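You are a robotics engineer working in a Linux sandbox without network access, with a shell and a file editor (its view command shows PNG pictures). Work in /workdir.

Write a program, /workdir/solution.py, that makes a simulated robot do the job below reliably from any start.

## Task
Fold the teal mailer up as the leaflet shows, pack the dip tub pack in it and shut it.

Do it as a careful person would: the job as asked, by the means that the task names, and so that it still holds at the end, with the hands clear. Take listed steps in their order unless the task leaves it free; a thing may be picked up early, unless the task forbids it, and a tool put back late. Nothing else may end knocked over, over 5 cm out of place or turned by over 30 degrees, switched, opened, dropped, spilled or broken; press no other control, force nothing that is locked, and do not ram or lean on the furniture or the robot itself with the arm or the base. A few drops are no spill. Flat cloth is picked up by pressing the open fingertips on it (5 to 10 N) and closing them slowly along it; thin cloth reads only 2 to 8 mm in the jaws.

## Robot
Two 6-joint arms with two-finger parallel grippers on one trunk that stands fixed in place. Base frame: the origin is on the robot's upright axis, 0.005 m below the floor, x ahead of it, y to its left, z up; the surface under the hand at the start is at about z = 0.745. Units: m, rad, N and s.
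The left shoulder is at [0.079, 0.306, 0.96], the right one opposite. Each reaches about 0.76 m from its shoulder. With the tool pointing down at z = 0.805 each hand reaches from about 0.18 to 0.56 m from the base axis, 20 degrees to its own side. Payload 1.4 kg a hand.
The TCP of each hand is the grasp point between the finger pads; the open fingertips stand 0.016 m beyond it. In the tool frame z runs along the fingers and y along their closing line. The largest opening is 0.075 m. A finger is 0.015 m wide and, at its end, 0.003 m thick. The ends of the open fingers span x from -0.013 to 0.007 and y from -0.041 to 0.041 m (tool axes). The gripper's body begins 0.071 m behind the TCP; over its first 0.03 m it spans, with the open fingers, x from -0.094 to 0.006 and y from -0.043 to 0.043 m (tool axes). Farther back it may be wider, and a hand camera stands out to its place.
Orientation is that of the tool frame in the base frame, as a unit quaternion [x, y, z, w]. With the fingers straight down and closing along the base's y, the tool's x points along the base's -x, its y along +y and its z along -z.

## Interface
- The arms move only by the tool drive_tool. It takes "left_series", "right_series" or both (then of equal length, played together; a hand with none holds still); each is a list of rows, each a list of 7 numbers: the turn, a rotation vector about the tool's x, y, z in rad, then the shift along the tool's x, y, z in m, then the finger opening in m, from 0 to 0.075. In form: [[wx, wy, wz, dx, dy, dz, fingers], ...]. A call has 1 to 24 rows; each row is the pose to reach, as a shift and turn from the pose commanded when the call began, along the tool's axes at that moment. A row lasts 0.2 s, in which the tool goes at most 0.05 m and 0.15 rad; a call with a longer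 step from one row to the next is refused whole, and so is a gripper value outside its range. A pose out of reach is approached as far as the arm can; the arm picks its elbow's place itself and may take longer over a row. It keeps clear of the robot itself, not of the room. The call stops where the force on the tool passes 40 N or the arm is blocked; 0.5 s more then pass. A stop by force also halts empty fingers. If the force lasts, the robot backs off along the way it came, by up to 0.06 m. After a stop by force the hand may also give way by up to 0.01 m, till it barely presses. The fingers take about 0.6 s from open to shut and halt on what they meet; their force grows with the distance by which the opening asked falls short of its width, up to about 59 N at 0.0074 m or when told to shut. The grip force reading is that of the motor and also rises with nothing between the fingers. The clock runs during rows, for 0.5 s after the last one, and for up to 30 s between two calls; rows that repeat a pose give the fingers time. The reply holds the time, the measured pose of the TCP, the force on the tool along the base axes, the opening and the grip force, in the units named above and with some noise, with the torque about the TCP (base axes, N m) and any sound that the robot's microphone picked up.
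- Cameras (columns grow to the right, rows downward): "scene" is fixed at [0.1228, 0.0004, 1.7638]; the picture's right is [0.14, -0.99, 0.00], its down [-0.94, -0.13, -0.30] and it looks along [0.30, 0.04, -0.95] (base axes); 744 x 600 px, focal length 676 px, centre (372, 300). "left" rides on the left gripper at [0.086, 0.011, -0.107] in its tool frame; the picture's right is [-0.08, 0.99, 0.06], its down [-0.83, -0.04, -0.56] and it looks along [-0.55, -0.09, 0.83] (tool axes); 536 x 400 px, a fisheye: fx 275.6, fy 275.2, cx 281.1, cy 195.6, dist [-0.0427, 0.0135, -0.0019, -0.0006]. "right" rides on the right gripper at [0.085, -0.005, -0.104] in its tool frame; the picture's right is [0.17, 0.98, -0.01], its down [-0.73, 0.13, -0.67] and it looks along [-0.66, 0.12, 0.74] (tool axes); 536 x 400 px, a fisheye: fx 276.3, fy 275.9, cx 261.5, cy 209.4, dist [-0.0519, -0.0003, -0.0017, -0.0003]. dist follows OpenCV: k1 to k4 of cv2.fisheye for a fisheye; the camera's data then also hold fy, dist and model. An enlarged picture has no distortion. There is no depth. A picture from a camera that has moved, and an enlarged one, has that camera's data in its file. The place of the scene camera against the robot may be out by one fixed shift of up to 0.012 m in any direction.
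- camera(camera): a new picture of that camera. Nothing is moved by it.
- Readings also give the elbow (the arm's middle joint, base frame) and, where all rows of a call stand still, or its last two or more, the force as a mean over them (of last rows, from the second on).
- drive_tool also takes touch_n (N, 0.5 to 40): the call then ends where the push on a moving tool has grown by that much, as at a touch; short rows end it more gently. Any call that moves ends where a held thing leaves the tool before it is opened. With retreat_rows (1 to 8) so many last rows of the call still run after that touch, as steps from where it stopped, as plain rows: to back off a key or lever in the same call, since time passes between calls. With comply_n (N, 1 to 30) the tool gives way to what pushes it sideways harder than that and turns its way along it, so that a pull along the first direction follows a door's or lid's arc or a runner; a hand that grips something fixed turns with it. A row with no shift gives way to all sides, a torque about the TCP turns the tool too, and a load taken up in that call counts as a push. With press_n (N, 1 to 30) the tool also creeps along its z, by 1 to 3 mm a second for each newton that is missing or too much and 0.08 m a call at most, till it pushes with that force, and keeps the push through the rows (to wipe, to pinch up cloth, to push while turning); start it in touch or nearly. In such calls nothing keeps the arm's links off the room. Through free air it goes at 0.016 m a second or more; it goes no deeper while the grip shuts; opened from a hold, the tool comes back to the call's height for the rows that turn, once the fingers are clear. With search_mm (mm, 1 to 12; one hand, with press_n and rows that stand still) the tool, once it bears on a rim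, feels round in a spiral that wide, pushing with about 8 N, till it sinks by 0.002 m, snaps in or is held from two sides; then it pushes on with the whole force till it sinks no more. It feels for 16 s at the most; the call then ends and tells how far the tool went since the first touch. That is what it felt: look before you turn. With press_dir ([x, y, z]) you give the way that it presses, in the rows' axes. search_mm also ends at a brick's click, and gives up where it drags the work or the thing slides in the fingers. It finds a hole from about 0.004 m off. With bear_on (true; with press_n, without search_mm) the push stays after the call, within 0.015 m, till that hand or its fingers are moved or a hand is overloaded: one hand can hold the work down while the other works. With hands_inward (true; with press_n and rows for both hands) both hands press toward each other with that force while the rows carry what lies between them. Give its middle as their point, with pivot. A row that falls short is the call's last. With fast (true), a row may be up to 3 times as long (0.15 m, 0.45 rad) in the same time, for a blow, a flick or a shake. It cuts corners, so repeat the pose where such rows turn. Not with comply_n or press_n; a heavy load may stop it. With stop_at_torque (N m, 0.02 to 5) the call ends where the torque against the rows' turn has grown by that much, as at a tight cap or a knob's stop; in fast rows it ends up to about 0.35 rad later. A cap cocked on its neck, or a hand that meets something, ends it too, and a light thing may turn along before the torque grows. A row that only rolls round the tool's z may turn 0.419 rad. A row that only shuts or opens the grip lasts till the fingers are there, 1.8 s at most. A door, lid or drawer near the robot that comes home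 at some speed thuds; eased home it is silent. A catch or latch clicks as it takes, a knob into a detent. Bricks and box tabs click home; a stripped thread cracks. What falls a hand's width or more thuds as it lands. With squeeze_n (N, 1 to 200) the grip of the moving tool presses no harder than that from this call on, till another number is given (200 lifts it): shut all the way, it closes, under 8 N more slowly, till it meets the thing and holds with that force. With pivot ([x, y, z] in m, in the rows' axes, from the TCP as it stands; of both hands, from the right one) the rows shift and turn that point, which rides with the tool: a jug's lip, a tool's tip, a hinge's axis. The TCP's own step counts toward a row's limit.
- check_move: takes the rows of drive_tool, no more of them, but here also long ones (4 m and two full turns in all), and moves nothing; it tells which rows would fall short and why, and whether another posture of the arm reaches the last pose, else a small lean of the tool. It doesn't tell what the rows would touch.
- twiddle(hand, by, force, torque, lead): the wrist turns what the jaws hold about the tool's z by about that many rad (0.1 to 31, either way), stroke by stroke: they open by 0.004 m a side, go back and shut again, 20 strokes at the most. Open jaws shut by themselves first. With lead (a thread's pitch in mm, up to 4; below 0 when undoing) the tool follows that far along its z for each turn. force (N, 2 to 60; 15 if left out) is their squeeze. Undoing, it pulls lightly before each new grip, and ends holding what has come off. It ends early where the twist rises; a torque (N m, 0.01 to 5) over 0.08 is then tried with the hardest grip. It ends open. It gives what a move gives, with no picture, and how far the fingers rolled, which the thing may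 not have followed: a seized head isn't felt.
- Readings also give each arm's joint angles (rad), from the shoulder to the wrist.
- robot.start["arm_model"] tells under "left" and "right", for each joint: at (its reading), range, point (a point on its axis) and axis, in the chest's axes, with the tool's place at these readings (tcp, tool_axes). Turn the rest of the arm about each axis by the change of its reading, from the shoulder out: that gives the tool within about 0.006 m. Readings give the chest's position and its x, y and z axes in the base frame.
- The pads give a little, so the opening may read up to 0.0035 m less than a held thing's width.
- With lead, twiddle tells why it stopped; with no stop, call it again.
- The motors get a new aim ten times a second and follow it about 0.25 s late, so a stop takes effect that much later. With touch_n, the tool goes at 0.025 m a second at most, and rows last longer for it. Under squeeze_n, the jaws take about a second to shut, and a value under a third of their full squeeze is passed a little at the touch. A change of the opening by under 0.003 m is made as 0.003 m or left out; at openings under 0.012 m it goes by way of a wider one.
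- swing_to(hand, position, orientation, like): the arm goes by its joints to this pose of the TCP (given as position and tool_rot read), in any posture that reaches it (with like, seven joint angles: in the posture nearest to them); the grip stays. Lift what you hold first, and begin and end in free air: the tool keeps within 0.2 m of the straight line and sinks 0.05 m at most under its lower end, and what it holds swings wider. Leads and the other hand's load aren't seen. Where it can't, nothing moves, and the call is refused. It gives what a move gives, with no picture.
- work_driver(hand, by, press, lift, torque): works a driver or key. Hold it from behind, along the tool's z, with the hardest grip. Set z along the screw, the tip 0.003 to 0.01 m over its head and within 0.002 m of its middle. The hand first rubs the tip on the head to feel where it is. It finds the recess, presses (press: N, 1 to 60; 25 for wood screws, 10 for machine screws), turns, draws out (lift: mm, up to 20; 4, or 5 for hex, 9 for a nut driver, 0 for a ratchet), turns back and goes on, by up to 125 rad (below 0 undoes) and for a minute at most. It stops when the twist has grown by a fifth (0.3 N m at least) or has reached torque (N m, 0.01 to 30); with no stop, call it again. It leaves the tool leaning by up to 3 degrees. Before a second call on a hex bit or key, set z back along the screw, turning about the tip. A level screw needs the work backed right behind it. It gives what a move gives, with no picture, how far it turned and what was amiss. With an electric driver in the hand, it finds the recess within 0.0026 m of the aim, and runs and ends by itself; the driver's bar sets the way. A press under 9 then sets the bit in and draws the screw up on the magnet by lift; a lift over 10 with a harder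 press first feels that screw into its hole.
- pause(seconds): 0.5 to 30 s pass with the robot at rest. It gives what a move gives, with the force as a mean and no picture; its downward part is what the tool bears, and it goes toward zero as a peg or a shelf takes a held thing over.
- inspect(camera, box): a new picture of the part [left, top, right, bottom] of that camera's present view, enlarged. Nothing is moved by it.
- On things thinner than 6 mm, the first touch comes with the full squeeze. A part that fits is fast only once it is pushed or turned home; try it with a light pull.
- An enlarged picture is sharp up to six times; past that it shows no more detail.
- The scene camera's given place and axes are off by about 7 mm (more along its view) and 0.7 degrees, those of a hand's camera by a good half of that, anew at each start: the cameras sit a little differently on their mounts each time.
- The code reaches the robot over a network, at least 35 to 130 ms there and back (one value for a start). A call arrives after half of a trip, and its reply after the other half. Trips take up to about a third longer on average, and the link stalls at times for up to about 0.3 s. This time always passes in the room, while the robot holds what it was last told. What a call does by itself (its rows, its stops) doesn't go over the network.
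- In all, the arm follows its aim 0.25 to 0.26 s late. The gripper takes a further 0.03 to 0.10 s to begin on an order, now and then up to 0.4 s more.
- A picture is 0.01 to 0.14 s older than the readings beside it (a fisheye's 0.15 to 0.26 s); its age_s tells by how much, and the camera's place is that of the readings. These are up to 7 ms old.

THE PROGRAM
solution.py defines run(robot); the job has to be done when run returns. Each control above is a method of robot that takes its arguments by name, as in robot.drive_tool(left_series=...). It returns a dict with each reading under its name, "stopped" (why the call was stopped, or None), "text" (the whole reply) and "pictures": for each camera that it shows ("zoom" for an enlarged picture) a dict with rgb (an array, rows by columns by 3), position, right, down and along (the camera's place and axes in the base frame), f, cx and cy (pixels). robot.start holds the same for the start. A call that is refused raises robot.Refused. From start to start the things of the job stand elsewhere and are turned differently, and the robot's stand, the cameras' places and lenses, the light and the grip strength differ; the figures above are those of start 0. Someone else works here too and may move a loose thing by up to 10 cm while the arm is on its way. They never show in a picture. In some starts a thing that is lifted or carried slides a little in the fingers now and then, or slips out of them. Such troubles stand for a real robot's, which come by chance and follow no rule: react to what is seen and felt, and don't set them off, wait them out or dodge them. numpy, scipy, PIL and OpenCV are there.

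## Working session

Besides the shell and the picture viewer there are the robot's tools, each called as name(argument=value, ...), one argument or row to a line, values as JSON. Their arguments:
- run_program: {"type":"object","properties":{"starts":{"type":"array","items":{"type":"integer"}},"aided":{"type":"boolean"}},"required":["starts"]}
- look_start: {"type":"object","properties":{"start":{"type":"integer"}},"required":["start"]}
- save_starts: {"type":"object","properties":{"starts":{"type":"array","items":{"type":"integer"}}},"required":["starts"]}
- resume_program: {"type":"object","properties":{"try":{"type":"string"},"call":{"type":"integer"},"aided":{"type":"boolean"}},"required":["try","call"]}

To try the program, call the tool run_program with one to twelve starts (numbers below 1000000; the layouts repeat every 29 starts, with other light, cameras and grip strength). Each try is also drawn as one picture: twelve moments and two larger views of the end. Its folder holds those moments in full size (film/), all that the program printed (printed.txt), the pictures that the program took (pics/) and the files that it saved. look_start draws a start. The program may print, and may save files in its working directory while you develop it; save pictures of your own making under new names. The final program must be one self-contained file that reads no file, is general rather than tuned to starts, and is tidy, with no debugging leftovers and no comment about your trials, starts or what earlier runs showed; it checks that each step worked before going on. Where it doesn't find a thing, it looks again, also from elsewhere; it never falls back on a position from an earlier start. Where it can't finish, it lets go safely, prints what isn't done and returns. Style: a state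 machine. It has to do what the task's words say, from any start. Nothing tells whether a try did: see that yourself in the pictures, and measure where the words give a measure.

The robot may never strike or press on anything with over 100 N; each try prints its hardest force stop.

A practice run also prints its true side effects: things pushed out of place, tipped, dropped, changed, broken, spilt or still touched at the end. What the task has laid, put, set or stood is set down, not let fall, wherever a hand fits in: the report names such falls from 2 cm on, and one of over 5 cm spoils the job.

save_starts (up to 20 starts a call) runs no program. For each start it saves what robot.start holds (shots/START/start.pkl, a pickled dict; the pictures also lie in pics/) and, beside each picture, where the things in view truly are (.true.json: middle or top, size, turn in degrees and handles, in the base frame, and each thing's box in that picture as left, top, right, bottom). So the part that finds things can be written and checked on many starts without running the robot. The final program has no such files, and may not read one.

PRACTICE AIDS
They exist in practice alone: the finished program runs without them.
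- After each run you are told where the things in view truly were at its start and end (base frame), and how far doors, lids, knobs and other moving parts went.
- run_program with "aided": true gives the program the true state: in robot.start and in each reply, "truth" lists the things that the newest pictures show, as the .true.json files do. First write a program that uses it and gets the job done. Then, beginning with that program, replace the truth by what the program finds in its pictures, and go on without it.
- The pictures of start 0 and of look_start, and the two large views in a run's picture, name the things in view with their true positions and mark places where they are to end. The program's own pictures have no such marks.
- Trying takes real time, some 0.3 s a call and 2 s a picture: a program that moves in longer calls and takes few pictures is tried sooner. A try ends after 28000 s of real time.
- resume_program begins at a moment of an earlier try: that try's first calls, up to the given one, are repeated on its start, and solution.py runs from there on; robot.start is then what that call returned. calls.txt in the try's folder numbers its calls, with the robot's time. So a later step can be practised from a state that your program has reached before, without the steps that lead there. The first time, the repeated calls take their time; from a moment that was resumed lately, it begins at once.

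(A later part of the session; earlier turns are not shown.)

```bash
cd /workdir && cat dev/steps.py && cat dev/exp.py
```

```text
def drag(b, x, y, yaw, pts, far=False, f=3):
    b.frame(0); c0,y0=b.c,b.yaw; d=(yaw-y0+180)%360-180
    def G(s,t,z,press=0,pull=0):
        at=lambda t: c0+(vec(x,y,c0[2])-c0)*t+rot_z(y0+d*t)@[*pts[s],z]
        F=Frame(at(t),rot_z(-90+d*(t-.5))@np.diag([SIGN[s],1,1]))
        return F([0,0,0],aim(15,70),0,force=pull*unit(at(t+.01)-at(t))@F.axes-press*UP)
    b.go({s:[G(s,0,50)] for s in SIDES},by_joints=far)
    b.go({s:[G(s,0,8),G(s,0,3,1),G(s,0,3,f)] for s in SIDES})
    b.go({s:[G(s,t,3,f,f*.5) for t in (0,.25,.5,.75,1)] for s in SIDES},step=8); b.st('dragged','lr')
    b.go({s:[Goal(),G(s,1,50)] for s in SIDES}); b.pic('scene'); b.at(x,y,yaw); b.st('drag'); b.pretend(x,y,yaw)

def hold(b, s, u, v, R, f=10, h=50, g=0):
    P,go=b.hand(s)
    go(P(vec(u,v,14)-R[:,2]*h,R,g),P([u,v,14],R)); go(P([u,v,2],force=[0,0,-1]),step=3); b.anchor(s); go(P(force=[0,0,-f]))

def unhold(b, s, *to, h=40):
    P,go=b.hand(s); p=b.anchor(s); go(P(),P(p+[0,0,5]),P(p+[0,0,5]-b.arms[s].goal.axes[:,2]@P.axes*h),*to)

def arc(h, t, r, v=0, n=0):
    return vec(h,v,0)+rot_y(-t)@[r,0,n]

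def true_frame(b):
    c=lambda n: np.array(TRUTH[n]['centre'])*1000
    o=c('teal mailer'); v=unit(o-c('front wall')); u=unit(c('right front ear')-c('left front ear'))
    R=tool_axes(np.cross(u,v),u); return Frame(o,R)

def mirrored(F,s): return Frame(F.origin,F.axes@np.diag([SIGN[s],1,1]))

def lift_strip(b, s, a, w, H, h=26):
    end=a+2*H+5.4; P,go=b.hand(s)
    go(P([end+15,0,50],aim(0,86),0,firm=EXACT),P([end+6,0,5]))
    go(P([end+5,0,-2.5],force=[0,0,-1]),P([end-3,0,-2.5],force=[-1.5,0,-1]),step=3)
    b.anchor(s); go(P(force=[-3,0,-.5])); p=b.anchor(s); b.st('push',s)
    A=lambda z,f: P(p+[-z*z/150,0,z],force=[-f,0,0])
    go(*[A(z,3) for z in np.linspace(0,h,6)[1:]],step=3); b.wait(4); b.st('up',s)
    go(*[A(z,2.5) for z in np.linspace(h,5,5)[1:]],A(5,0),P(p+[10,0,5]),step=3); b.st('rel',s,'Ri Rt Ro')
    return p

def pinch_strip(b, s, a, w, H, p, lam=10):
    P,go=b.hand(s); g=16; R=lambda t: rot_y(-t)@aim(lam,0); low=vec(0,g/2*np.sign(-R(30)[2,1]),0); r0=p[0]-2-a
    go(P(p+[8,0,25],R(33),g,at=low),P(p+[5,0,6],R(33),at=low))
    go(P(p+[4,0,1],R(33),at=low,force=[0,0,-1]),P(p+[-14,0,1],R(33),at=low,force=[-1.5,0,-1]),step=3); b.st('scoop',s,'Ri Rt Ro')
    go(P(p+[-22,0,4],R(29),at=low,force=[-1,0,0]),P(p+[-28,0,12],R(24),at=low,force=[-.5,0,0]),step=4); b.st('in',s)
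    go(*[P(p+[-29,0,14],gap=0)]*4); b.st('pinch',s)
    P=b.F('right'); return P.local(b.arms[s].pose()[0]), P.axes.T@b.arms[s].pose()[1]

BALL=vec(0,0,-5)
def ear(b,s,a,w,H,k,wait=8):
    """k=+1 back, -1 front"""
    P,go=b.hand(s)
    heads={1:([0,60,140],[-5,0,45]),-1:([0,90,140],[50,25,15])}[k]
    def E(t,z={1:20,-1:32}[k],f=0,r=None):
        d=rot_z(-k*t); r=r or np.interp(t,[30,90,150],{1:[28,24,32],-1:[28,33,38]}[k])
        return P(vec(a-3,k*w,z)+d@[r,k*6.5,0],aim(np.interp(t,*heads),45),0,at=BALL,force=d@[.4*f*(k<0),-k*f*(1.4 if k<0 else 1),0])
    nm=s[0].upper()+('be B' if k>0 else 'fe'); t0=-40 if k>0 else -15
    go(E(t0/2,H+25,r=70),E(t0/2,r=70),E(t0,r=34)); b.st('pre',s)
    go(*[E(t,f=.5) for t in (0,30,60,90)],step=8); b.st('90',s,nm)
    go(*[E(t,f=1.2) for t in (115,135,155)],step=8); b.st('150',s,nm); b.wait(wait)
    go(*[E(t) for t in (125,100,70)],E(60,H+25,r=70),step=15); b.st('rest','',nm)

def erect(b,s,a,w,H):
    P,go=b.hand(s); E=lambda t,u: P(vec(u,w,0)+rot_x(t)@[0,H+1.15*w,-6.5],aim(-5,35),0,at=BALL)
    go(E(90,a+H+15),E(50,a+H+15),E(50,a+10)); go(E(70,a+10),E(96,a+10),step=10); b.st('erect',s,'B lid'); b.wait(2)
    go(E(80,a+10),E(80,a+H+15),step=10); b.st('erected','','B lid')

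def down(lam): return tool_axes(rot_y(lam)@-UP,[1,0,0])

def hold_lid(b,s,a,w,H,f=2,u=65,to=89):
    P,go=b.hand(s); top=2*H+2*w-9; B=70 if MOCK else b.ang('B')
    G=lambda t,d,g=None,f=0: P(vec(u,w,0)+rot_x(t-90)@(vec(0,0,top)+down(20)[:,2]*d),rot_x(t-90)@down(20),g,force=[0,0,-f],firm=IN_PLANE)
    go(G(B,-30,70),by_joints=True); go(G(B,68),step=15); go(G(B,68,0),P(),P()); b.st('lid',s)
    go(G(to,68,f=1),G(to,68,f=f),step=10); b.st('lid held',s,'B lid')

def let_go(b,s,h=100,g=40):
    arm=b.arms[s]; b.move(s,Goal(),Goal(gap=g),Goal(),Goal(arm.goal.point-arm.goal.axes[:,2]*h,arm.goal.axes))

def hold_front(b,s,a,w,H,u=55,f=4,z=18):
    P,go=b.hand(s); F=85 if MOCK else b.ang('F')
    G=lambda t,d,g=None,f=0: P(vec(u,-w,0)+rot_x(90-t)@(vec(0,0,z)-down(20)[:,2]*d),rot_x(90-t)@down(20),g,force=[0,0,-f],firm=EXACT)
    approach(b,s,a,G(F,70,40))
    go(G(F,0,40),step=15); go(G(F,0,0),P(),P(),squeeze_n=200); go(G(88 if f<5 else 92,0,f=f)); b.st('front held',s,'F')

def front_wall(b,a,w,H,x=385,u=50):
    T=true_frame(b); o=T.world([0,w,0]); b.at(*(o-rot_z(b.yaw)@[0,w,0])[:2],b.yaw); P,go=b.hand('left'); R=down(20)
    def Q(t,th,f=0,g=0,up=0):
        return b.F('left')(vec(u,w,up)+rot_x(-th)@[0,-2*w,0]+rot_x(90-t)@[0,0,18],rot_x(90-t)@R,g,force=vec(0,0,-f),firm=EXACT)
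    go(Q(82,82,g=60)); go(Q(82,82),P(),P(),P()); b.st('regrip','l','B')
    go(Q(80,80,up=20)); b.at(x,0,-90); go(Q(70,70,up=30),Q(55,55),step=15); b.st('placed','l')
    go(Q(58,40,1),Q(65,22,2),Q(75,5,2),Q(80,0,3),Q(95,0,3),Q(110,0,3),step=8); b.st('down','l'); b.wait(5); go(Q(90,0,3)); b.frame(); b.pretend(x,0,-90); b.frame(); b.mark('front')

def get_under(b,s,a,w,H,v=-20):
    P,go=b.hand(s); o=OTHER[s]; end=a+2*H+5.4; keep=b.arms[o].goal; S=s[0].upper(); nm=f'{S}o {S}t {S}i'
    go(P([end+30,v,60],aim(15,35),0),P([end+15,v,6]))
    b.move(o,keep._replace(point=keep.point+[0,0,35],force=vec(0,0,0)),step=10); b.st('lifted')
    go(P([end-14,v,5]),step=8); b.move(o,keep,step=10); b.st('under',s,nm+' B F'); b.frame()

def comb(b,s,a,w,H,f=5):
    P,go=b.hand(s); B=70 if MOCK else b.ang('B'); top=.705*H+(.295*H-3.5)*14/(w-4.5)*2; R=aim(22,32,-8)
    def C(t,up=0,f=0):
        return P(vec(a-6,w-18.5,up+7)+rot_x(t-90)@[0,18.5-w,top],R,0,at=vec(-11.5,0,-28),force=[0,0,-f],firm=EXACT)
    go(C(B,35)); go(C(B,5),C(B,0,.5),C((B+90)/2,0,1),C(90,0,1),step=4); b.st('comb',s,'B F'); go(C(90,0,f)); b.st('comb',s,'B F')

def roll_goal(P,a,H,phi,g,el,f=0,r=30,t=90,lam=40,n=0):
    R=rot_x(lam)@aim(0,el); d=rot_y(90-t-phi)
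    return P(vec(a,0,0)+rot_y(90-t)@[-3*min(1,phi/90),0,H]+d@[3+n,0,r],R,g,at=vec(0,g/2*np.sign(-R[0,1]),0),force=d@[-f,0,0],firm=IN_PLANE)

def crease_side(b,s,a,w,H,v=-20):
    P,go=b.hand(s); S=s[0].upper(); nm=f'{S}o {S}t {S}i'; W=lambda *x,**k: roll_goal(P,a,H,*x,**k)
    U=lambda t,r,el: P(arc(a,t,r,np.interp(t,[10,70],[v,0]),-4),aim(15,el))
    go(U(12,2*H-10,35),U(30,2*H-12,35),U(50,2*H-14,35),U(70,H+36,42),step=8); b.st('70',s,nm)
    go(W(-20,15,50),W(0,30,55,1),step=8); b.st('0',s,nm); b.mark(s[0]+'up')
    go(W(30,40,60,2),W(60,40,65,2),step=6); b.st('60',s,nm)

def lock_side(b,s,a,w,H,again=False):
    P,go=b.hand(s); S=s[0].upper(); nm=f'{S}o {S}t {S}i'; W=lambda *x,**k: roll_goal(P,a,H,*x,**k)
    if again:
        go(W(95,55,45,t=50,n=45),by_joints=True); go(W(95,55,45,t=50,n=3),step=15); go(W(92,48,55,t=70,n=2),step=6); b.st('again',s,nm)
    go(W(90,40,68,2.5),step=6); b.st('90',s,nm+' B F')
    go(W(112,36,75,2.5),W(135,29,80,2.5),step=4); b.st('135',s,nm)
    go(W(155,20,85),W(170,14,88),step=4); b.st('170',s,nm)
    go(P(vec(a-3.3,0,H-30),gap=0),P(),P(),P()); b.st('shut',s,nm+' B F')

def grip_here(b,s,f):
    arm=b.arms[s]; b.settle(s); b.move(s,Goal(axes=arm.pose()[1],firm=EXACT,force=vec(0,0,-f)))

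def set_strip(b,s,a,w,H,to=70):
    get_under(b,s,a,w,H); P,go=b.hand(s); U=lambda t,r: P(arc(a,t,r,-20,-4),aim(15,35))
    go(U(12,2*H-10),U(30,2*H-12),U(50,2*H-14),U(to,2*H-16),step=10); b.st('set',s,s[0].upper()+'o')
    go(U(45,2*H-14),U(15,2*H-12),U(15,2*H+25),U(40,2*H+35),step=12); b.st('set','',s[0].upper()+'o')

def jaw_comb(b,s,a,w,H,f=5):
    P,go=b.hand(s); o=OTHER[s]; R=aim(0,40,-90); nm='B F'
    C=lambda z,g,f=0: P(vec(a-7,0,z),R,g,at=vec(6,0,-18),force=[0,0,-f],firm=EXACT)
    go(C(H+35,75)); go(C(H+8,75)); go(C(H+1,75,1),step=3); b.st('touch',s,nm); go(C(H,75,3)); let_go(b,o); b.st('alone',s,nm)
    go(*[C(H-(75-g)*.25,g,3) for g in range(71,34,-4)]); b.st('35',s,nm)
    go(*[C(H-(75-g)*.25,g,f) for g in range(31,18,-4)]); b.st('19',s,nm)
    grip_here(b,s,f); go(P(gap=24,force=[0,0,-f])); b.st('24',s,nm)

def roll_side(b,s,a,w,H,v=-20):
    P,go=b.hand(s); S=s[0].upper(); nm=f'{S}o {S}t {S}i B F'; W=lambda *x,**k: roll_goal(P,a,H,*x,**k)
    U=lambda t,r,el=35: P(arc(a,t,r,np.interp(t,[10,70],[v,0]),-4),aim(15,el),0)
    go(U(40,2*H+45),by_joints=True); go(U(8,2*H+25))
    go(U(12,2*H-10),U(30,2*H-12),U(50,2*H-14),U(70,H+36,42),W(-20,15,50),W(0,30,55,1),step=8); b.st('0',s,nm); b.mark(s[0]+'up')
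    go(W(30,40,60,2),W(60,40,65,2),W(90,40,68,2),W(112,36,75,2),W(135,30,82,2),step=6); b.st('135',s,nm)
    R=lambda el: rot_x(40)@aim(0,el); out=lambda g: vec(0,g/2*np.sign(R(90)[0,1]),0)
    G=lambda z,g,el=92,f=0: P(vec(a+1.5,0,z),R(el),g,at=out(g),force=[0,0,-f],firm=IN_PLANE)
    go(G(22,28,88,2),G(14,28,90,2),step=5); b.st('deep',s,nm); b.wait(3)
    go(G(14,22),G(14,16),G(14,10),P(gap=0),squeeze_n=200); b.st('shut',s,nm); b.mark(s[0]+'shut')
    go(P(),P(),squeeze_n=9); b.anchor(s)
    for f in (16,22,28):
        go(P(force=[0,0,-f])); b.st(f'p{f}',s,nm)
    go(P()); b.st('locked',s,nm)

def hold_side(b,s,a,w,H):
    P,go=b.hand(s); G=lambda z,g,f=0: P(vec(a-3.3,0,z),rot_x(35)@aim(0,90),g,force=[0,0,-f],firm=IN_PLANE)
    go(G(H+25,35)); go(G(25,35),step=10); go(G(25,0),P(),P(),squeeze_n=200); grip_here(b,s,5)

def pack_in(b,a,w,H):
    t=TRUTH['dip tub pack']; c=np.array(t['centre'])*1000; yaw=(t['yaw']+90)%180-90
    K=Frame([c[0],c[1],b.z0-1.5],rot_z(yaw+180)); P,go=b.hand('right'); R=lambda lean: rot_y(lean)@tool_axes(-UP,[1,0,0])
    go(K([0,0,90],R(20),75),by_joints=True); go(K([0,0,16],R(20),firm=EXACT),step=12); go(P(gap=0),P(),P(),P(),squeeze_n=12); b.st('gripped','r'); b.pic('right')
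    go(K([0,0,110],R(20))); go(P([a+150,-25,110],R(20),firm=EXACT),by_joints=True); go(P([20,-20,110])); b.pic('right'); b.frame(); P,go=b.hand('right')
    go(P([0,-3,85],R(20),firm=EXACT)); go(P([0,0,19],force=[0,0,-1]),step=10); b.st('placed','r'); go(P(gap=62),P(),P([0,0,90])); go(P([a+30,-40,120])); b.pic('scene'); print(TRUTH['dip tub pack'])

def wing(b,s,a,w,H,wait=8):
    P,go=b.hand(s); nm=s[0].upper()+'w lid flap'; R=aim(0,20,-90)
    def J(u,v,g=50,f=(0,0,0),h=42):
        return P(vec(a-10.7+u,w+v,H+h),R,g,at=vec(0,g/2,0),force=f,firm=EXACT)
    def E(t,f=0,r=30):
        d=rot_z(-t); return J(*(d@[r,3,0])[:2],f=d@[0,-f,0],h=np.interp(t,[30,90],[34,42]))
    approach(b,s,a,J(110,28,h=34)); go(J(28,28,h=34))
    go(E(0,2),step=8); b.follow(s,[E(t,3) for t in (20,40,60,80,100)],3,step=8); b.st('100',s,nm)
    go(E(115,1.5),J(-25,-28,f=[-1.5,0,0]),step=8); b.st('135',s,nm)
    go(J(-25,-28,30,f=[-1.5,0,0]),J(-25,-19,21,f=[-1,0,0]),J(-25,-11,13,f=[-1,0,0]),step=5); b.st('160',s,nm); b.pic(s); b.wait(wait)
    go(J(-25,-19,21),J(-25,-28,30),J(-20,-30),J(60,-30),step=12); b.st('rest','',nm); stage(b,s,a)

def stage(b,s,a):
    P,go=b.hand(s); go(P([a+160,-30,130],firm=LOOSE))

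def approach(b,s,a,goal):
    P,go=b.hand(s); go(goal._replace(point=P.world([a+160,-30,130]),firm=LOOSE),by_joints=True); go(goal)

def flap(b,s,a,w,H,u=50):
    P,go=b.hand(s); l=2*w-3; nm='lid flap'
    def G(psi,phi,r,g,tool=None,f=0,up=0):
        R=rot_x(psi+phi if tool is None else tool)@down(25)
        return P(vec(u,w,H)+rot_x(psi)@(vec(0,0,l)+rot_x(phi)@[0,1.5*up,r]),R,g,at=vec(0,up*g/2*np.sign(down(25)[1,1]),0),force=rot_x(psi)@[0,f,0],firm=IN_PLANE)
    go(G(0,0,75,50),by_joints=True); go(G(0,0,16,50),step=12); go(G(0,0,16,0),P(),P(),squeeze_n=200); b.st('flap',s,nm)
    go(G(0,20,16,0,f=1),G(-5,50,16,0,f=1),step=8); b.st('50',s,nm)
    go(G(-10,75,16,0,f=1),G(-15,100,16,0,f=1),step=8); b.st('100',s,nm); b.wait(6)
    go(G(-5,65,16,0),step=12); b.st('back',s,nm); go(G(-3,60,16,35)); u+=90; go(G(-3,60,50,35)); b.st('rest','',nm)

def back_stop(b,s,a,w,H):
    P,go=b.hand(s); S=lambda u,v: P([u,w+v,30],aim(-28,35),0,at=BALL)
    approach(b,s,a,S(a+60,50)); go(S(10,16),S(0,7)); b.st('stop',s); b.mark('stop')

def tuck(b,s,a,w,H):
    o=OTHER[s]; P,go=b.hand(s); l=2*w-3; nm='lid flap'; R=down(20); k=np.sign(R[1,1])
    def T(psi,phi,g,f=0,up=0):
        return P(vec(0,w,H)+rot_x(psi)@(vec(0,0,l+up)+rot_x(phi)@[0,1.5,29]),rot_x(max(0,psi-25))@R,g,at=vec(0,-k*g/2,0),force=rot_x(psi)@[0,-.2*f,-f],firm=IN_PLANE)
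    def U(psi,tool,g,f=0):
        return P(vec(0,w,H)+rot_x(psi)@[0,2,l-24],rot_x(tool)@R,g,at=vec(0,k*g/2,0),force=[0,0,-f],firm=IN_PLANE)
    go(T(0,56,40)._replace(point=P.world([a+120,0,H+l+55])),by_joints=True); go(T(0,56,40,up=35))
    for psi,D,g,f in ((0,60,40,1),(4,88,40,2.5),(12,108,36,3.5),(25,113,33,3),(40,113,33,2.5),(55,113,33,2.5),(62,113,33,2.5),(70,112,33,2.5)):
        b.go({s:[T(psi,D,g,f)],o:[P(force=[0,-f*np.sin(np.radians(psi))*.7,0])]},step=8); b.st(f'{psi}/{D}','lr',nm)
    b.pic(s); b.mark('tucked')
    b.go({s:[U(71,30,33,1),U(73,10,33,1),U(75,0,33,1)],o:[P()]},step=8); b.st('out',s,nm)
    go(U(80,0,35,1.5),U(90,0,0,2),U(90,0,0,6),step=5); b.st('home',s,nm); b.pic(s); b.wait(10)
    go(U(90,0,0),U(65,0,0),step=8); b.st('free',s,nm); b.wait(10); b.st('later','',nm); b.pic(s)
    go(P([a+160,-30,130],firm=LOOSE)); Q,goo=b.hand(o); goo(Q([10,w+25,30]),Q([a+60,w+50,30])); stage(b,o,a); b.pic('scene'); b.st('end','',nm)

import inspect, traceback
MOCK = False
SHORT = {'front wall':'F','back wall':'B','lid':'lid','tuck flap':'flap','left outer wall':'Lo','left wall top':'Lt','left inner wall':'Li','left front ear':'Lfe','left back ear':'Lbe','left lid wing':'Lw',
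 'right outer wall':'Ro','right wall top':'Rt','right inner wall':'Ri','right front ear':'Rfe','right back ear':'Rbe','right lid wing':'Rw'}
KNOWN = {0.192: ((192,102.5,53.8), {'left':[-13,-12,16,-7,-17,26],'right':[13,-8,14,-23,24,-31]}),
         0.207: ((207,115,58.3), {'left':[-10,13,-16,25,8,18],'right':[4,16,-21,29,22,-47]}),
         0.202: ((202,110,64.8), {'left':[-18,22,-21,32,2,14],'right':[5,23,-35,51,60,23]})}
TRUTH = {}
def fmt(v, n=0):
    return ('[' + ' '.join(f'{x:.{n}f}' for x in v) + ']').replace('-0 ', '0 ').replace('-0]', '0]')
def where():
    return next((f'{f.function}: ' + f.code_context[0].strip()[:60] if f.code_context else f'{f.function}:{f.lineno}') for f in inspect.stack()[3:] if f.function not in ('go', 'move', '<lambda>', '<dictcomp>', 'plan'))
NOTED = set()
def note(arm, wanted, goal, q):
    d = np.degrees(log_rot(wanted.axes.T @ goal.axes))
    if MOCK and np.linalg.norm(d) > 8 and (arm.side, where()) not in NOTED:
        NOTED.add((arm.side, where())); print('  dev', arm.side[0], fmt(d), fmt(q, 1), where())
def heard(h, r):
    TRUTH.update({t['name'].replace('teal mailer ', ''): t for t in r.get('truth') or []})
    for k, v in r.items():
        if not k.startswith(('left', 'right', 'chest')) and k not in ('stopped', 'text', 'clock', 'truth', 'pictures', 'arm_model', 'taken') and 'times; it' not in k and 'stop' not in k: print('  >>', k, v)

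class Counted:
    def __init__(self, robot): self.r, self.calls, self.start = robot, 0, robot.start
    def __getattr__(self, name):
        if name != 'Refused': self.calls += 1
        return getattr(self.r, name)

class Ex(Hands):
    def __init__(self, robot, state):
        robot = Counted(robot); self.log = []
        if state:
            d, arms, t = pickle.loads(state); self.__dict__.update(d); TRUTH.update(t); robot.calls = self.calls
        else:
            self.start = {k: robot.start[k] for k in ('arm_model', 'chest axes', 'chest position')}
            self.scene = {k: v for k, v in robot.start['pictures']['scene'].items() if k != 'rgb'}
        Hands.__init__(self, robot, self.start)
        if state:
            for s in SIDES: self.arms[s].__dict__.update(arms[s]); self.arms[s].goal = Goal(*self.arms[s].goal)
        else:
            m = TRUTH['teal mailer']; self.dims, offs = KNOWN[m['size'][0]]; self.z0 = m['centre'][2] * 1000; self.shown = {}; self.turn = 0
            for s, a in self.arms.items(): a.offset = np.array(offs[s]) / 1000; a.table = self.z0 - 1.5; a.restart(a.q)
            self.frame()
    def frame(self, turn=None):
        m = TRUTH['teal mailer']; self.turn = self.turn if turn is None else turn
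        self.at(*np.array(m['centre'][:2]) * 1000, m['yaw'] + self.turn)
    def at(self, x, y, yaw):
        self.c, self.yaw = vec(x, y, self.z0), yaw
    def pretend(self, x, y, yaw):
        if MOCK: TRUTH['teal mailer'].update(centre=[x / 1000, y / 1000, self.z0 / 1000], yaw=yaw)
    def F(self, s):
        return Frame(self.c, rot_z(self.yaw) @ np.diag([SIGN[s], 1, 1]))
    def hand(self, s):
        return self.F(s), (lambda *g, **k: self.move(s, *g, **k))
    def anchor(self, s):
        return self.F(s).local(self.settle(s))
    def ang(self, short):
        return next((t['now'] for n, t in TRUTH.items() if SHORT.get(n) == short), 0)
    def st(self, tag='', sides='', names=''):
        m = TRUTH['teal mailer']; out = f"{tag} "
        for s in SIDES:
            if s[0] not in sides[:1] and sides != 'lr': continue
            a = self.arms[s]; F = self.F(s); tip, R = a.pose(); p = tip + R @ a.goal.at
            out += f"{s[0]}{fmt(F.local(p))} e{fmt((p - a.goal.point) @ F.axes)} F{fmt(a.push() @ F.axes)} " + (f'g{a.gap:.1f} ' if a.gap > .3 else '')
        out += f"m{fmt(self.F('right').local(np.array(m['centre']) * 1000))}{m['yaw']:.0f}" + (f"/{m['tilt']} " if m['tilt'] else ' ')
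        for n, t in sorted(TRUTH.items()):
            if 'now' in t and (abs(t['now'] - self.shown.get(n, 0)) > 1.9 or SHORT.get(n) in names.split()):
                self.shown[n] = t['now']; out += f"{SHORT.get(n, n)}={t['now']:.0f} "
        print(out)
    def pic(self, cam, box=None, tag=''):
        r = self.robot.camera(camera=cam) if box is None else self.robot.inspect(camera=cam, box=[int(b) for b in box])
        pic = r['pictures'][cam if box is None else 'zoom']; heard(self, r)
        self.log.append(dict(tag=tag, cam=cam, pic=pic, truth=dict(TRUTH), q={s: (a.q, a.way, a.gap) for s, a in self.arms.items()}))
    def zoom(self, rad=200, at=(0, 0, 30)):
        scene = Camera(self.scene)
        uv = scene.project(self.F('right').world(at)); d = rad * scene.focal[0] / np.linalg.norm(self.c - scene.position)
        self.pic('scene', np.r_[np.maximum(uv - [d, d * .8], 0), np.minimum(uv + [d, d * .8], [744, 600])])
    def peek(self, cam, at, rad):
        self.pic(cam); c = Camera(self.log[-1]['pic']); X = self.F('right').world(at)
        uv = c.project(X); d = rad * c.focal[0] / np.linalg.norm(X - c.position)
        self.pic(cam, np.r_[np.maximum(uv - [d, d * .75], 0), np.minimum(uv + [d, d * .75], [536, 400])])
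    def mark(self, name):
        self.calls = self.robot.calls
        d = {k: v for k, v in self.__dict__.items() if k not in ('robot', 'reply', 'log', 'arms')}
        pickle.dump((d, {s: dict(a.__dict__, goal=tuple(a.goal)) for s, a in self.arms.items()}, TRUTH), open(f'mark_{name}.pkl', 'wb'))
        print('MARK', name, self.calls, f"t={self.reply['clock']:.0f}")

def run(robot):
    b = Ex(robot, STATE)
    try:
        main(b, b.dims[0] / 2, b.dims[1] / 2, b.dims[2])
        if MOCK: print('dry ok')
    except Exception as e:
        tb = [f for f in traceback.extract_tb(e.__traceback__) if f.name not in ('go', 'move', 'plan', '<lambda>', '<dictcomp>') and 'solution' in f.filename]
        print('ERR', repr(e)[:220], tb[-1].name, tb[-1].line[:90]); b.st('err', 'lr')
    if not MOCK: pickle.dump(b.log, open('log.pkl', 'wb'))
```

```bash
cd /workdir && for f in e13 e16 e17 e18 e19 e20; do echo "#### $f"; cat dev/$f.py; done; cat dev/dry.py; cat dev/mk.sh; cat t/load.py; cat t/t3.py
```

```text
#### e13
def main(b, a, w, H):
    end=a+2*H+5.4; far=3*w+2*H-9
    b.go({'left':[b.F('left')([60,0,70],aim(20,62),0)],'right':[b.F('right')([end+15,0,70],aim(0,86),0)]},by_joints=True)
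    hold(b,'left',30,0,aim(20,62),8)
    p=lift_strip(b,'right',a,w,H); tip,R=pinch_strip(b,'right',a,w,H,p)
    unhold(b,'left',b.F('left')([300,0,200])); b.mark('pinch')
    def blank(c,yaw,tau,rho):
        R=rot_z(yaw)@rot_x(-tau)@rot_y(-rho); return Frame(c+rot_z(yaw)@[-60,far,0]-R@[-60,far,0],R)
    G=lambda *x: blank(*x)(tip-[-3,0,10],rot_y(16)@R,firm=EXACT)
    c1=vec(b.c[0]+15,55,b.c[2])
    b.move('right',G(b.c,b.yaw,8,14),G((b.c+c1)/2,-102,30,12),G(c1,-112,55,10),step=12); b.pic('scene'); b.st('tilted','r')
    T=blank(c1,-112,55,10) if MOCK else true_frame(b); M=blank(c1,-112,55,10)
    print('off',fmt(M.local(T.world([0,-w-H,0]))+[0,w+H,0]),fmt(np.degrees(log_rot(M.axes.T@T.axes))))
    P=mirrored(T,'left'); go=lambda *g,**k: b.move('left',*g,**k); RL=aim(80,0,180); z=RL[:,2]
    deep=vec(15,-w-H+82,0)
    go(P(deep-z*130+[200,0,40],RL,50),by_joints=True); go(P(deep-z*110,RL,50,firm=EXACT)); b.pic('left')
    go(P(deep),step=12); b.st('forked','l'); go(P(gap=0),P(),P(),P()); b.st('both','l')
    arm=b.arms['right']; b.move('right',Goal(gap=50),Goal(),Goal(arm.goal.point-arm.goal.axes[:,2]*70,arm.goal.axes)); b.st('handed','l'); b.mark('handed')
    b.at(b.c[0]+15,110,-112); P=b.F('left')
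    def Q(t,f=0,psi=None,gap=None,at=None,up=0):
        return P([0,w,0]+rot_x(-t)@(deep-[0,w,0])+[0,far-w,0]+rot_x(-up)@[0,w-far,0],rot_x(-(psi or t))@RL,gap,force=[0,0,-f],at=at,firm=EXACT)
    go(Q(55,up=50),step=12); b.st('moved','l')
    go(Q(55,1,up=35),Q(57,1,up=20),step=12); b.st('half','l'); go(Q(60,2,up=8),Q(62,4),step=8); b.st('62','l')
    go(*[Q(t,4) for t in (75,90,100)],step=8); b.st('100','l'); b.mark('t100'); b.zoom(250)
    low=lambda g: vec(0,g/2*np.sign(-RL[2,1]),0)
    go(Q(100,2,at=low(0)),*[Q(100,1.5,gap=g,at=low(g)) for g in range(5,76,5)],step=8); b.st('open','l')
    go(*[Q(t,2,100,at=low(75)) for t in (110,120)],step=8); b.st('120','l')
    go(*[Q(t,2,100,at=low(75)) for t in (130,142)],step=8); b.st('140','l'); b.zoom(250); b.wait(8)
    go(*[Q(t,1,min(t,100),at=low(75)) for t in (130,115,100,85,75)],step=8); b.st('rest','l'); b.mark('back')
#### e16
def main(b, a, w, H):
    d=a,w,H; P,go=b.hand('left'); RL=aim(80,0,180); deep=vec(15,-w-H+82,0)
    def Q(t,f=0,psi=None,gap=None,at=None):
        return P([0,w,0]+rot_x(-t)@(deep-[0,w,0]),rot_x(-(psi or t))@RL,gap,force=[0,0,-f],at=at,firm=EXACT)
    low=lambda g: vec(0,g/2*np.sign(-RL[2,1]),0)
    go(Q(100,2,at=low(0)),*[Q(100,1.5,gap=g,at=low(g)) for g in range(5,76,5)],step=8); b.st('open','l')
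    go(*[Q(t,2,100,at=low(75)) for t in (110,120,130,142)],step=8); b.st('140','l')
    go(Q(150,3,100,at=low(75)),step=8); b.st('150','l'); go(Q(157,4,100,at=low(75)),step=8); b.st('157','l'); b.wait(15); b.st('waited','l')
    go(*[Q(t,1,min(t,100),at=low(75)) for t in (145,130,115,100,85,75)],step=8); b.st('rest','l'); b.mark('back')
    front_wall(b,*d)
    P,go=b.hand('right'); go(P([a+100,0,130],aim(0,50),0),by_joints=True)
    ear(b,'right',*d,-1); b.frame(); ear(b,'right',*d,1); b.frame(); b.mark('rears')
    get_under(b,'right',*d); P,go=b.hand('right')
    U=lambda t,r: P(arc(a,t,r,-20,-4),aim(15,35))
    go(U(12,2*H-10),U(30,2*H-12),U(55,2*H-14),U(30,2*H-12),U(10,2*H-10),U(10,2*H+25),U(40,2*H+25),step=10); b.st('set','','Ro')
    erect(b,'right',*d); go(U(40,2*H+25),U(10,2*H+25)); b.frame(); side(b,'right',*d); b.mark('rside')
#### e17
def main(b, a, w, H):
    s='right'; P,go=b.hand(s); W=lambda *x,**k: roll_goal(P,a,H,*x,**k); nm='F B Rt Ri Ro'
    D=lambda g,f: g._replace(force=g.force-f*UP)
    go(W(95,55,45,t=50,n=45),by_joints=True); go(W(95,55,45,t=50,n=3),step=15); go(W(92,48,55,t=70,n=2),step=6)
    go(W(90,40,68,2.5),W(112,36,75,2.5),D(W(135,29,80,2.5),2),step=5); b.st('135',s,nm)
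    go(D(W(155,20,85),5),D(W(170,14,88),6),step=4,squeeze_n=10); b.st('170',s,nm)
    for f in (8,14):
        go(P(vec(a-3.3,0,H-35),gap=0,force=[0,0,-f]),P(force=[0,0,-f])); b.st(f'shut{f}',s,nm)
    go(*[P(force=[0,0,-10])]*3,squeeze_n=200); b.st('full',s,nm)
    let_go(b,s,70,30); b.st('open',s,nm); b.mark('rside')
#### e18
def main(b, a, w, H):
    d=a,w,H; set_strip(b,'right',*d,60); let_go(b,'left',70)
    P,go=b.hand('left'); go(P([a+100,-40,130],aim(20,50),0),by_joints=True); b.frame()
    hold_front(b,'right',*d,u=35); b.frame()
    ear(b,'left',*d,-1); b.frame(); ear(b,'left',*d,1); b.frame(); set_strip(b,'left',*d,60); b.frame(); b.mark('lears')
    comb(b,'left',*d); let_go(b,'right'); b.st('combed','l','B F'); b.frame(); b.mark('comb')
    P,go=b.hand('right'); U=lambda t,r: P(arc(a,t,r,-20,-4),aim(15,35),0)
    go(U(40,2*H+45),by_joints=True); go(U(8,2*H+25))
    crease_side(b,'right',*d); lock_side(b,'right',*d); let_go(b,'right',70,30); b.st('open','r','Ro Rt Ri'); b.mark('rside')
#### e19
def main(b, a, w, H):
    d=a,w,H; b.frame()
    for arm in b.arms.values(): arm.row=arm.q,arm.gap,arm.goal.force
    hold_side(b,'right',*d)
    L,gol=b.hand('left'); p=b.anchor('left'); gol(L(),L(p+[0,-5,30]),L(p+[80,-20,40])); b.st('free','l','F B'); b.frame(); b.mark('held')
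    roll_side(b,'left',*d); let_go(b,'left',70,30); b.st('open','l','Lo Lt Li'); b.mark('lside')
#### e20
def main(b, a, w, H):
    d=a,w,H; b.frame(); tuck(b,'right',*d)
"""python3 dev/dry.py start: kinematic dry run of solution.py"""
import sys,json,glob,pickle,os,numpy as np
sys.path.insert(0,'/workdir'); import solution as S
S.MOCK=True
n=int(sys.argv[1]); start=pickle.load(open(f'/workdir/shots/{n}/start.pkl','rb'))
start['truth']=json.load(open(glob.glob(f'/workdir/shots/{n}/pics/*scene*.true.json')[0]))['things'] if not S.STATE else None
class Fake: pass
robot=Fake(); robot.start=start
def go(self,goals,step=30,by_joints=False,**o):
    for s,p in goals.items():
        a=self.arms[s]; rows,a.goal=a.plan(p,step,by_joints)
        j=np.abs(np.diff([a.q]+[r[0] for r in rows],axis=0)).max()
        if j>.4: print('  JUMP',s,round(j,2),S.traceback.extract_stack()[-4].line[:70])
        a.q=rows[-1][0]; a.gap=a.goal.gap
def park(self,s):
    a=self.arms[s]; a.q=a.solve(S.Goal(S.vec(200,-500*S.SIGN[s],980),S.tool_axes(-S.UP,[-.6,S.SIGN[s],0]),at=-S.TIP,firm=S.EXACT),S.vec(0,.3,1.6,1,1.57,0))[0]; a.restart(a.q)
S.Ex.go=go; S.Ex.park=park
for f in ('pic','peek','zoom','mark','st','wait','insist'): setattr(S.Ex,f,lambda *a,**k:None)
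S.run(robot)
cd /workdir; cat dev/base.py dev/arm.py dev/cam.py dev/exp.py > dev/lib.py; cat dev/lib.py dev/steps.py dev/$1.py > solution.py
python3 -c "
import ast,sys
open('solution.py','a').write('\nSTATE = '+(repr(open('$2','rb').read()) if '$2' else 'None')+'\n')
ast.parse(open('solution.py').read())"; date +%H:%M; python3 dev/dry.py ${3:-1}
import glob,pickle,json,time,sys
for f in sorted(glob.glob('/workdir/src/[a-y]_*.py')): exec(compile(open(f).read(),f,'exec'))
np.set_printoptions(precision=1, suppress=True, linewidth=200)
def fmt(v, n=0):
    return ('[' + ' '.join(f'{x:.{n}f}' for x in v) + ']').replace('-0 ', '0 ').replace('-0]', '0]')
def overlay(view,values,scale=1):
    im=cv2.resize(view.rgb,None,fx=scale,fy=scale); im=np.uint8(255*(im/255)**.7)
    n,p,a=view.edges(values,Mailer(values)); c=view.camera(values); m=view.misses(c,p,a,2)
    for uv,x in zip(view.pixels(c.local(p)),m):
        cv2.circle(im,tuple(np.int32(((uv+.5)*scale-.5)*8).tolist()),10,(255,255,0) if np.isfinite(x) else (255,0,255),-1,cv2.LINE_AA,3)
    return im
def sheet(ims,cols,path='/workdir/view/a.jpg',h=400,w=536):
    T=[]
    for im in ims:
        s=min(h/im.shape[0],w/im.shape[1]); r=cv2.resize(im,(int(im.shape[1]*s),int(im.shape[0]*s)),interpolation=cv2.INTER_AREA); t=np.zeros((h,w,3),np.uint8); t[:r.shape[0],:r.shape[1]]=r; T.append(t)
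    while len(T)%cols: T.append(T[0]*0)
    cv2.imwrite(path,np.vstack([np.hstack(T[i:i+cols]) for i in range(0,len(T),cols)])[...,::-1])
exec(open('/workdir/t/load.py').read())
import copy
LONG=dict(zip(PANELS[1:],['front wall','back wall','lid','tuck flap']+[f'{s} {p}' for s in SIDES for p in ('front ear','back ear','outer wall','wall top','inner wall','lid wing')]))
D=pickle.load(open(f'runs/027_start1/log.pkl','rb')); s=D['start']
arms={k:Arm(s,k) for k in SIDES}
for a in arms.values(): a.read(s); a.table=736
W={k:white_of(p['rgb']) for k,p in s['pictures'].items()}
S=View('scene',s['pictures']['scene'],arms,W['scene']); V={k:[] for k in SIDES}
for e in D['log']:
    for a in arms.values(): a.read(e['r'])
    V[e['side']].append(View(e['side'],e['pic'],arms,W[e['side']]))
b0=b=Belief(); b.values[4:7]=400,100,-90; b.search(S); b.values,b.cov=b.fit([S])
for k in SIDES: b.values[INDEX[k][:3]]=mount_shift(V[k])
for vs in zip(V['left'][::2],V['right'][::2]):
    for k in SIDES: b.expect(k+' play',0,PLAY)
    b.values,b.cov=b.fit(vs)
ims=[]; rng=np.random.default_rng(0)
for run,idx in (('041',[0]),('041',[2]),('042',[1]),('045',[0]),('046',[1]),('057',[0]),('065',[2]),('069',[2]),('075',[0]),('076',[1]),('079',[0]),('079',[3])):
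    L=pickle.load(open(f'runs/{run}_start1/log.pkl','rb')); e=L[idx[0]]; T=e['truth']; b=copy.deepcopy(b0)
    for k in SIDES: arms[k].q,_,arms[k].gap=e['q'][k]; b.expect(k+' play',0,PLAY)
    v=View(e['cam'],e['pic'],arms,W[e['cam']]); m=T['teal mailer']
    true={h:T[l]['now'] for h,l in LONG.items() if l in T}
    for h in LONG: b.expect(h,true.get(h,0)+rng.normal()*3*(abs(true.get(h,0))>5),5 if abs(true.get(h,0))>5 else 1)
    tilt=m['tilt']; yaw=m['yaw'] if tilt<30 else -112
    p=np.array(m['centre'])*1000+rot_z(yaw)@rot_x(-tilt)@[0,51,0]
    b.expect('place',[p[0]+5,p[1]-5,yaw+2],(6,6,3)); b.expect('lift',[(p[2]-737)*(tilt>3),tilt,0],(6,5,5) if tilt>3 else ON_TABLE)
    b.values,b.cov=b.fit([v]); sd=np.sqrt(np.diag(b.cov))
    print(run,e['cam'],fmt(Mailer(b.values).origins[0]-np.array(m['centre'])*1000,1),f"{b['place'][2]-yaw:.1f}",fmt(b['lift']),fmt(b.agreement([v],b.values).sum(1)),' '.join(f"{h}:{true[h]:.0f}{b[h]-true[h]:+.0f}~{sd[INDEX[h][0]]:.0f}" for h in true if abs(true[h])>5 and sd[INDEX[h][0]]<3.5))
    ims.append(overlay(v,b.values))
sheet(ims,3)
```

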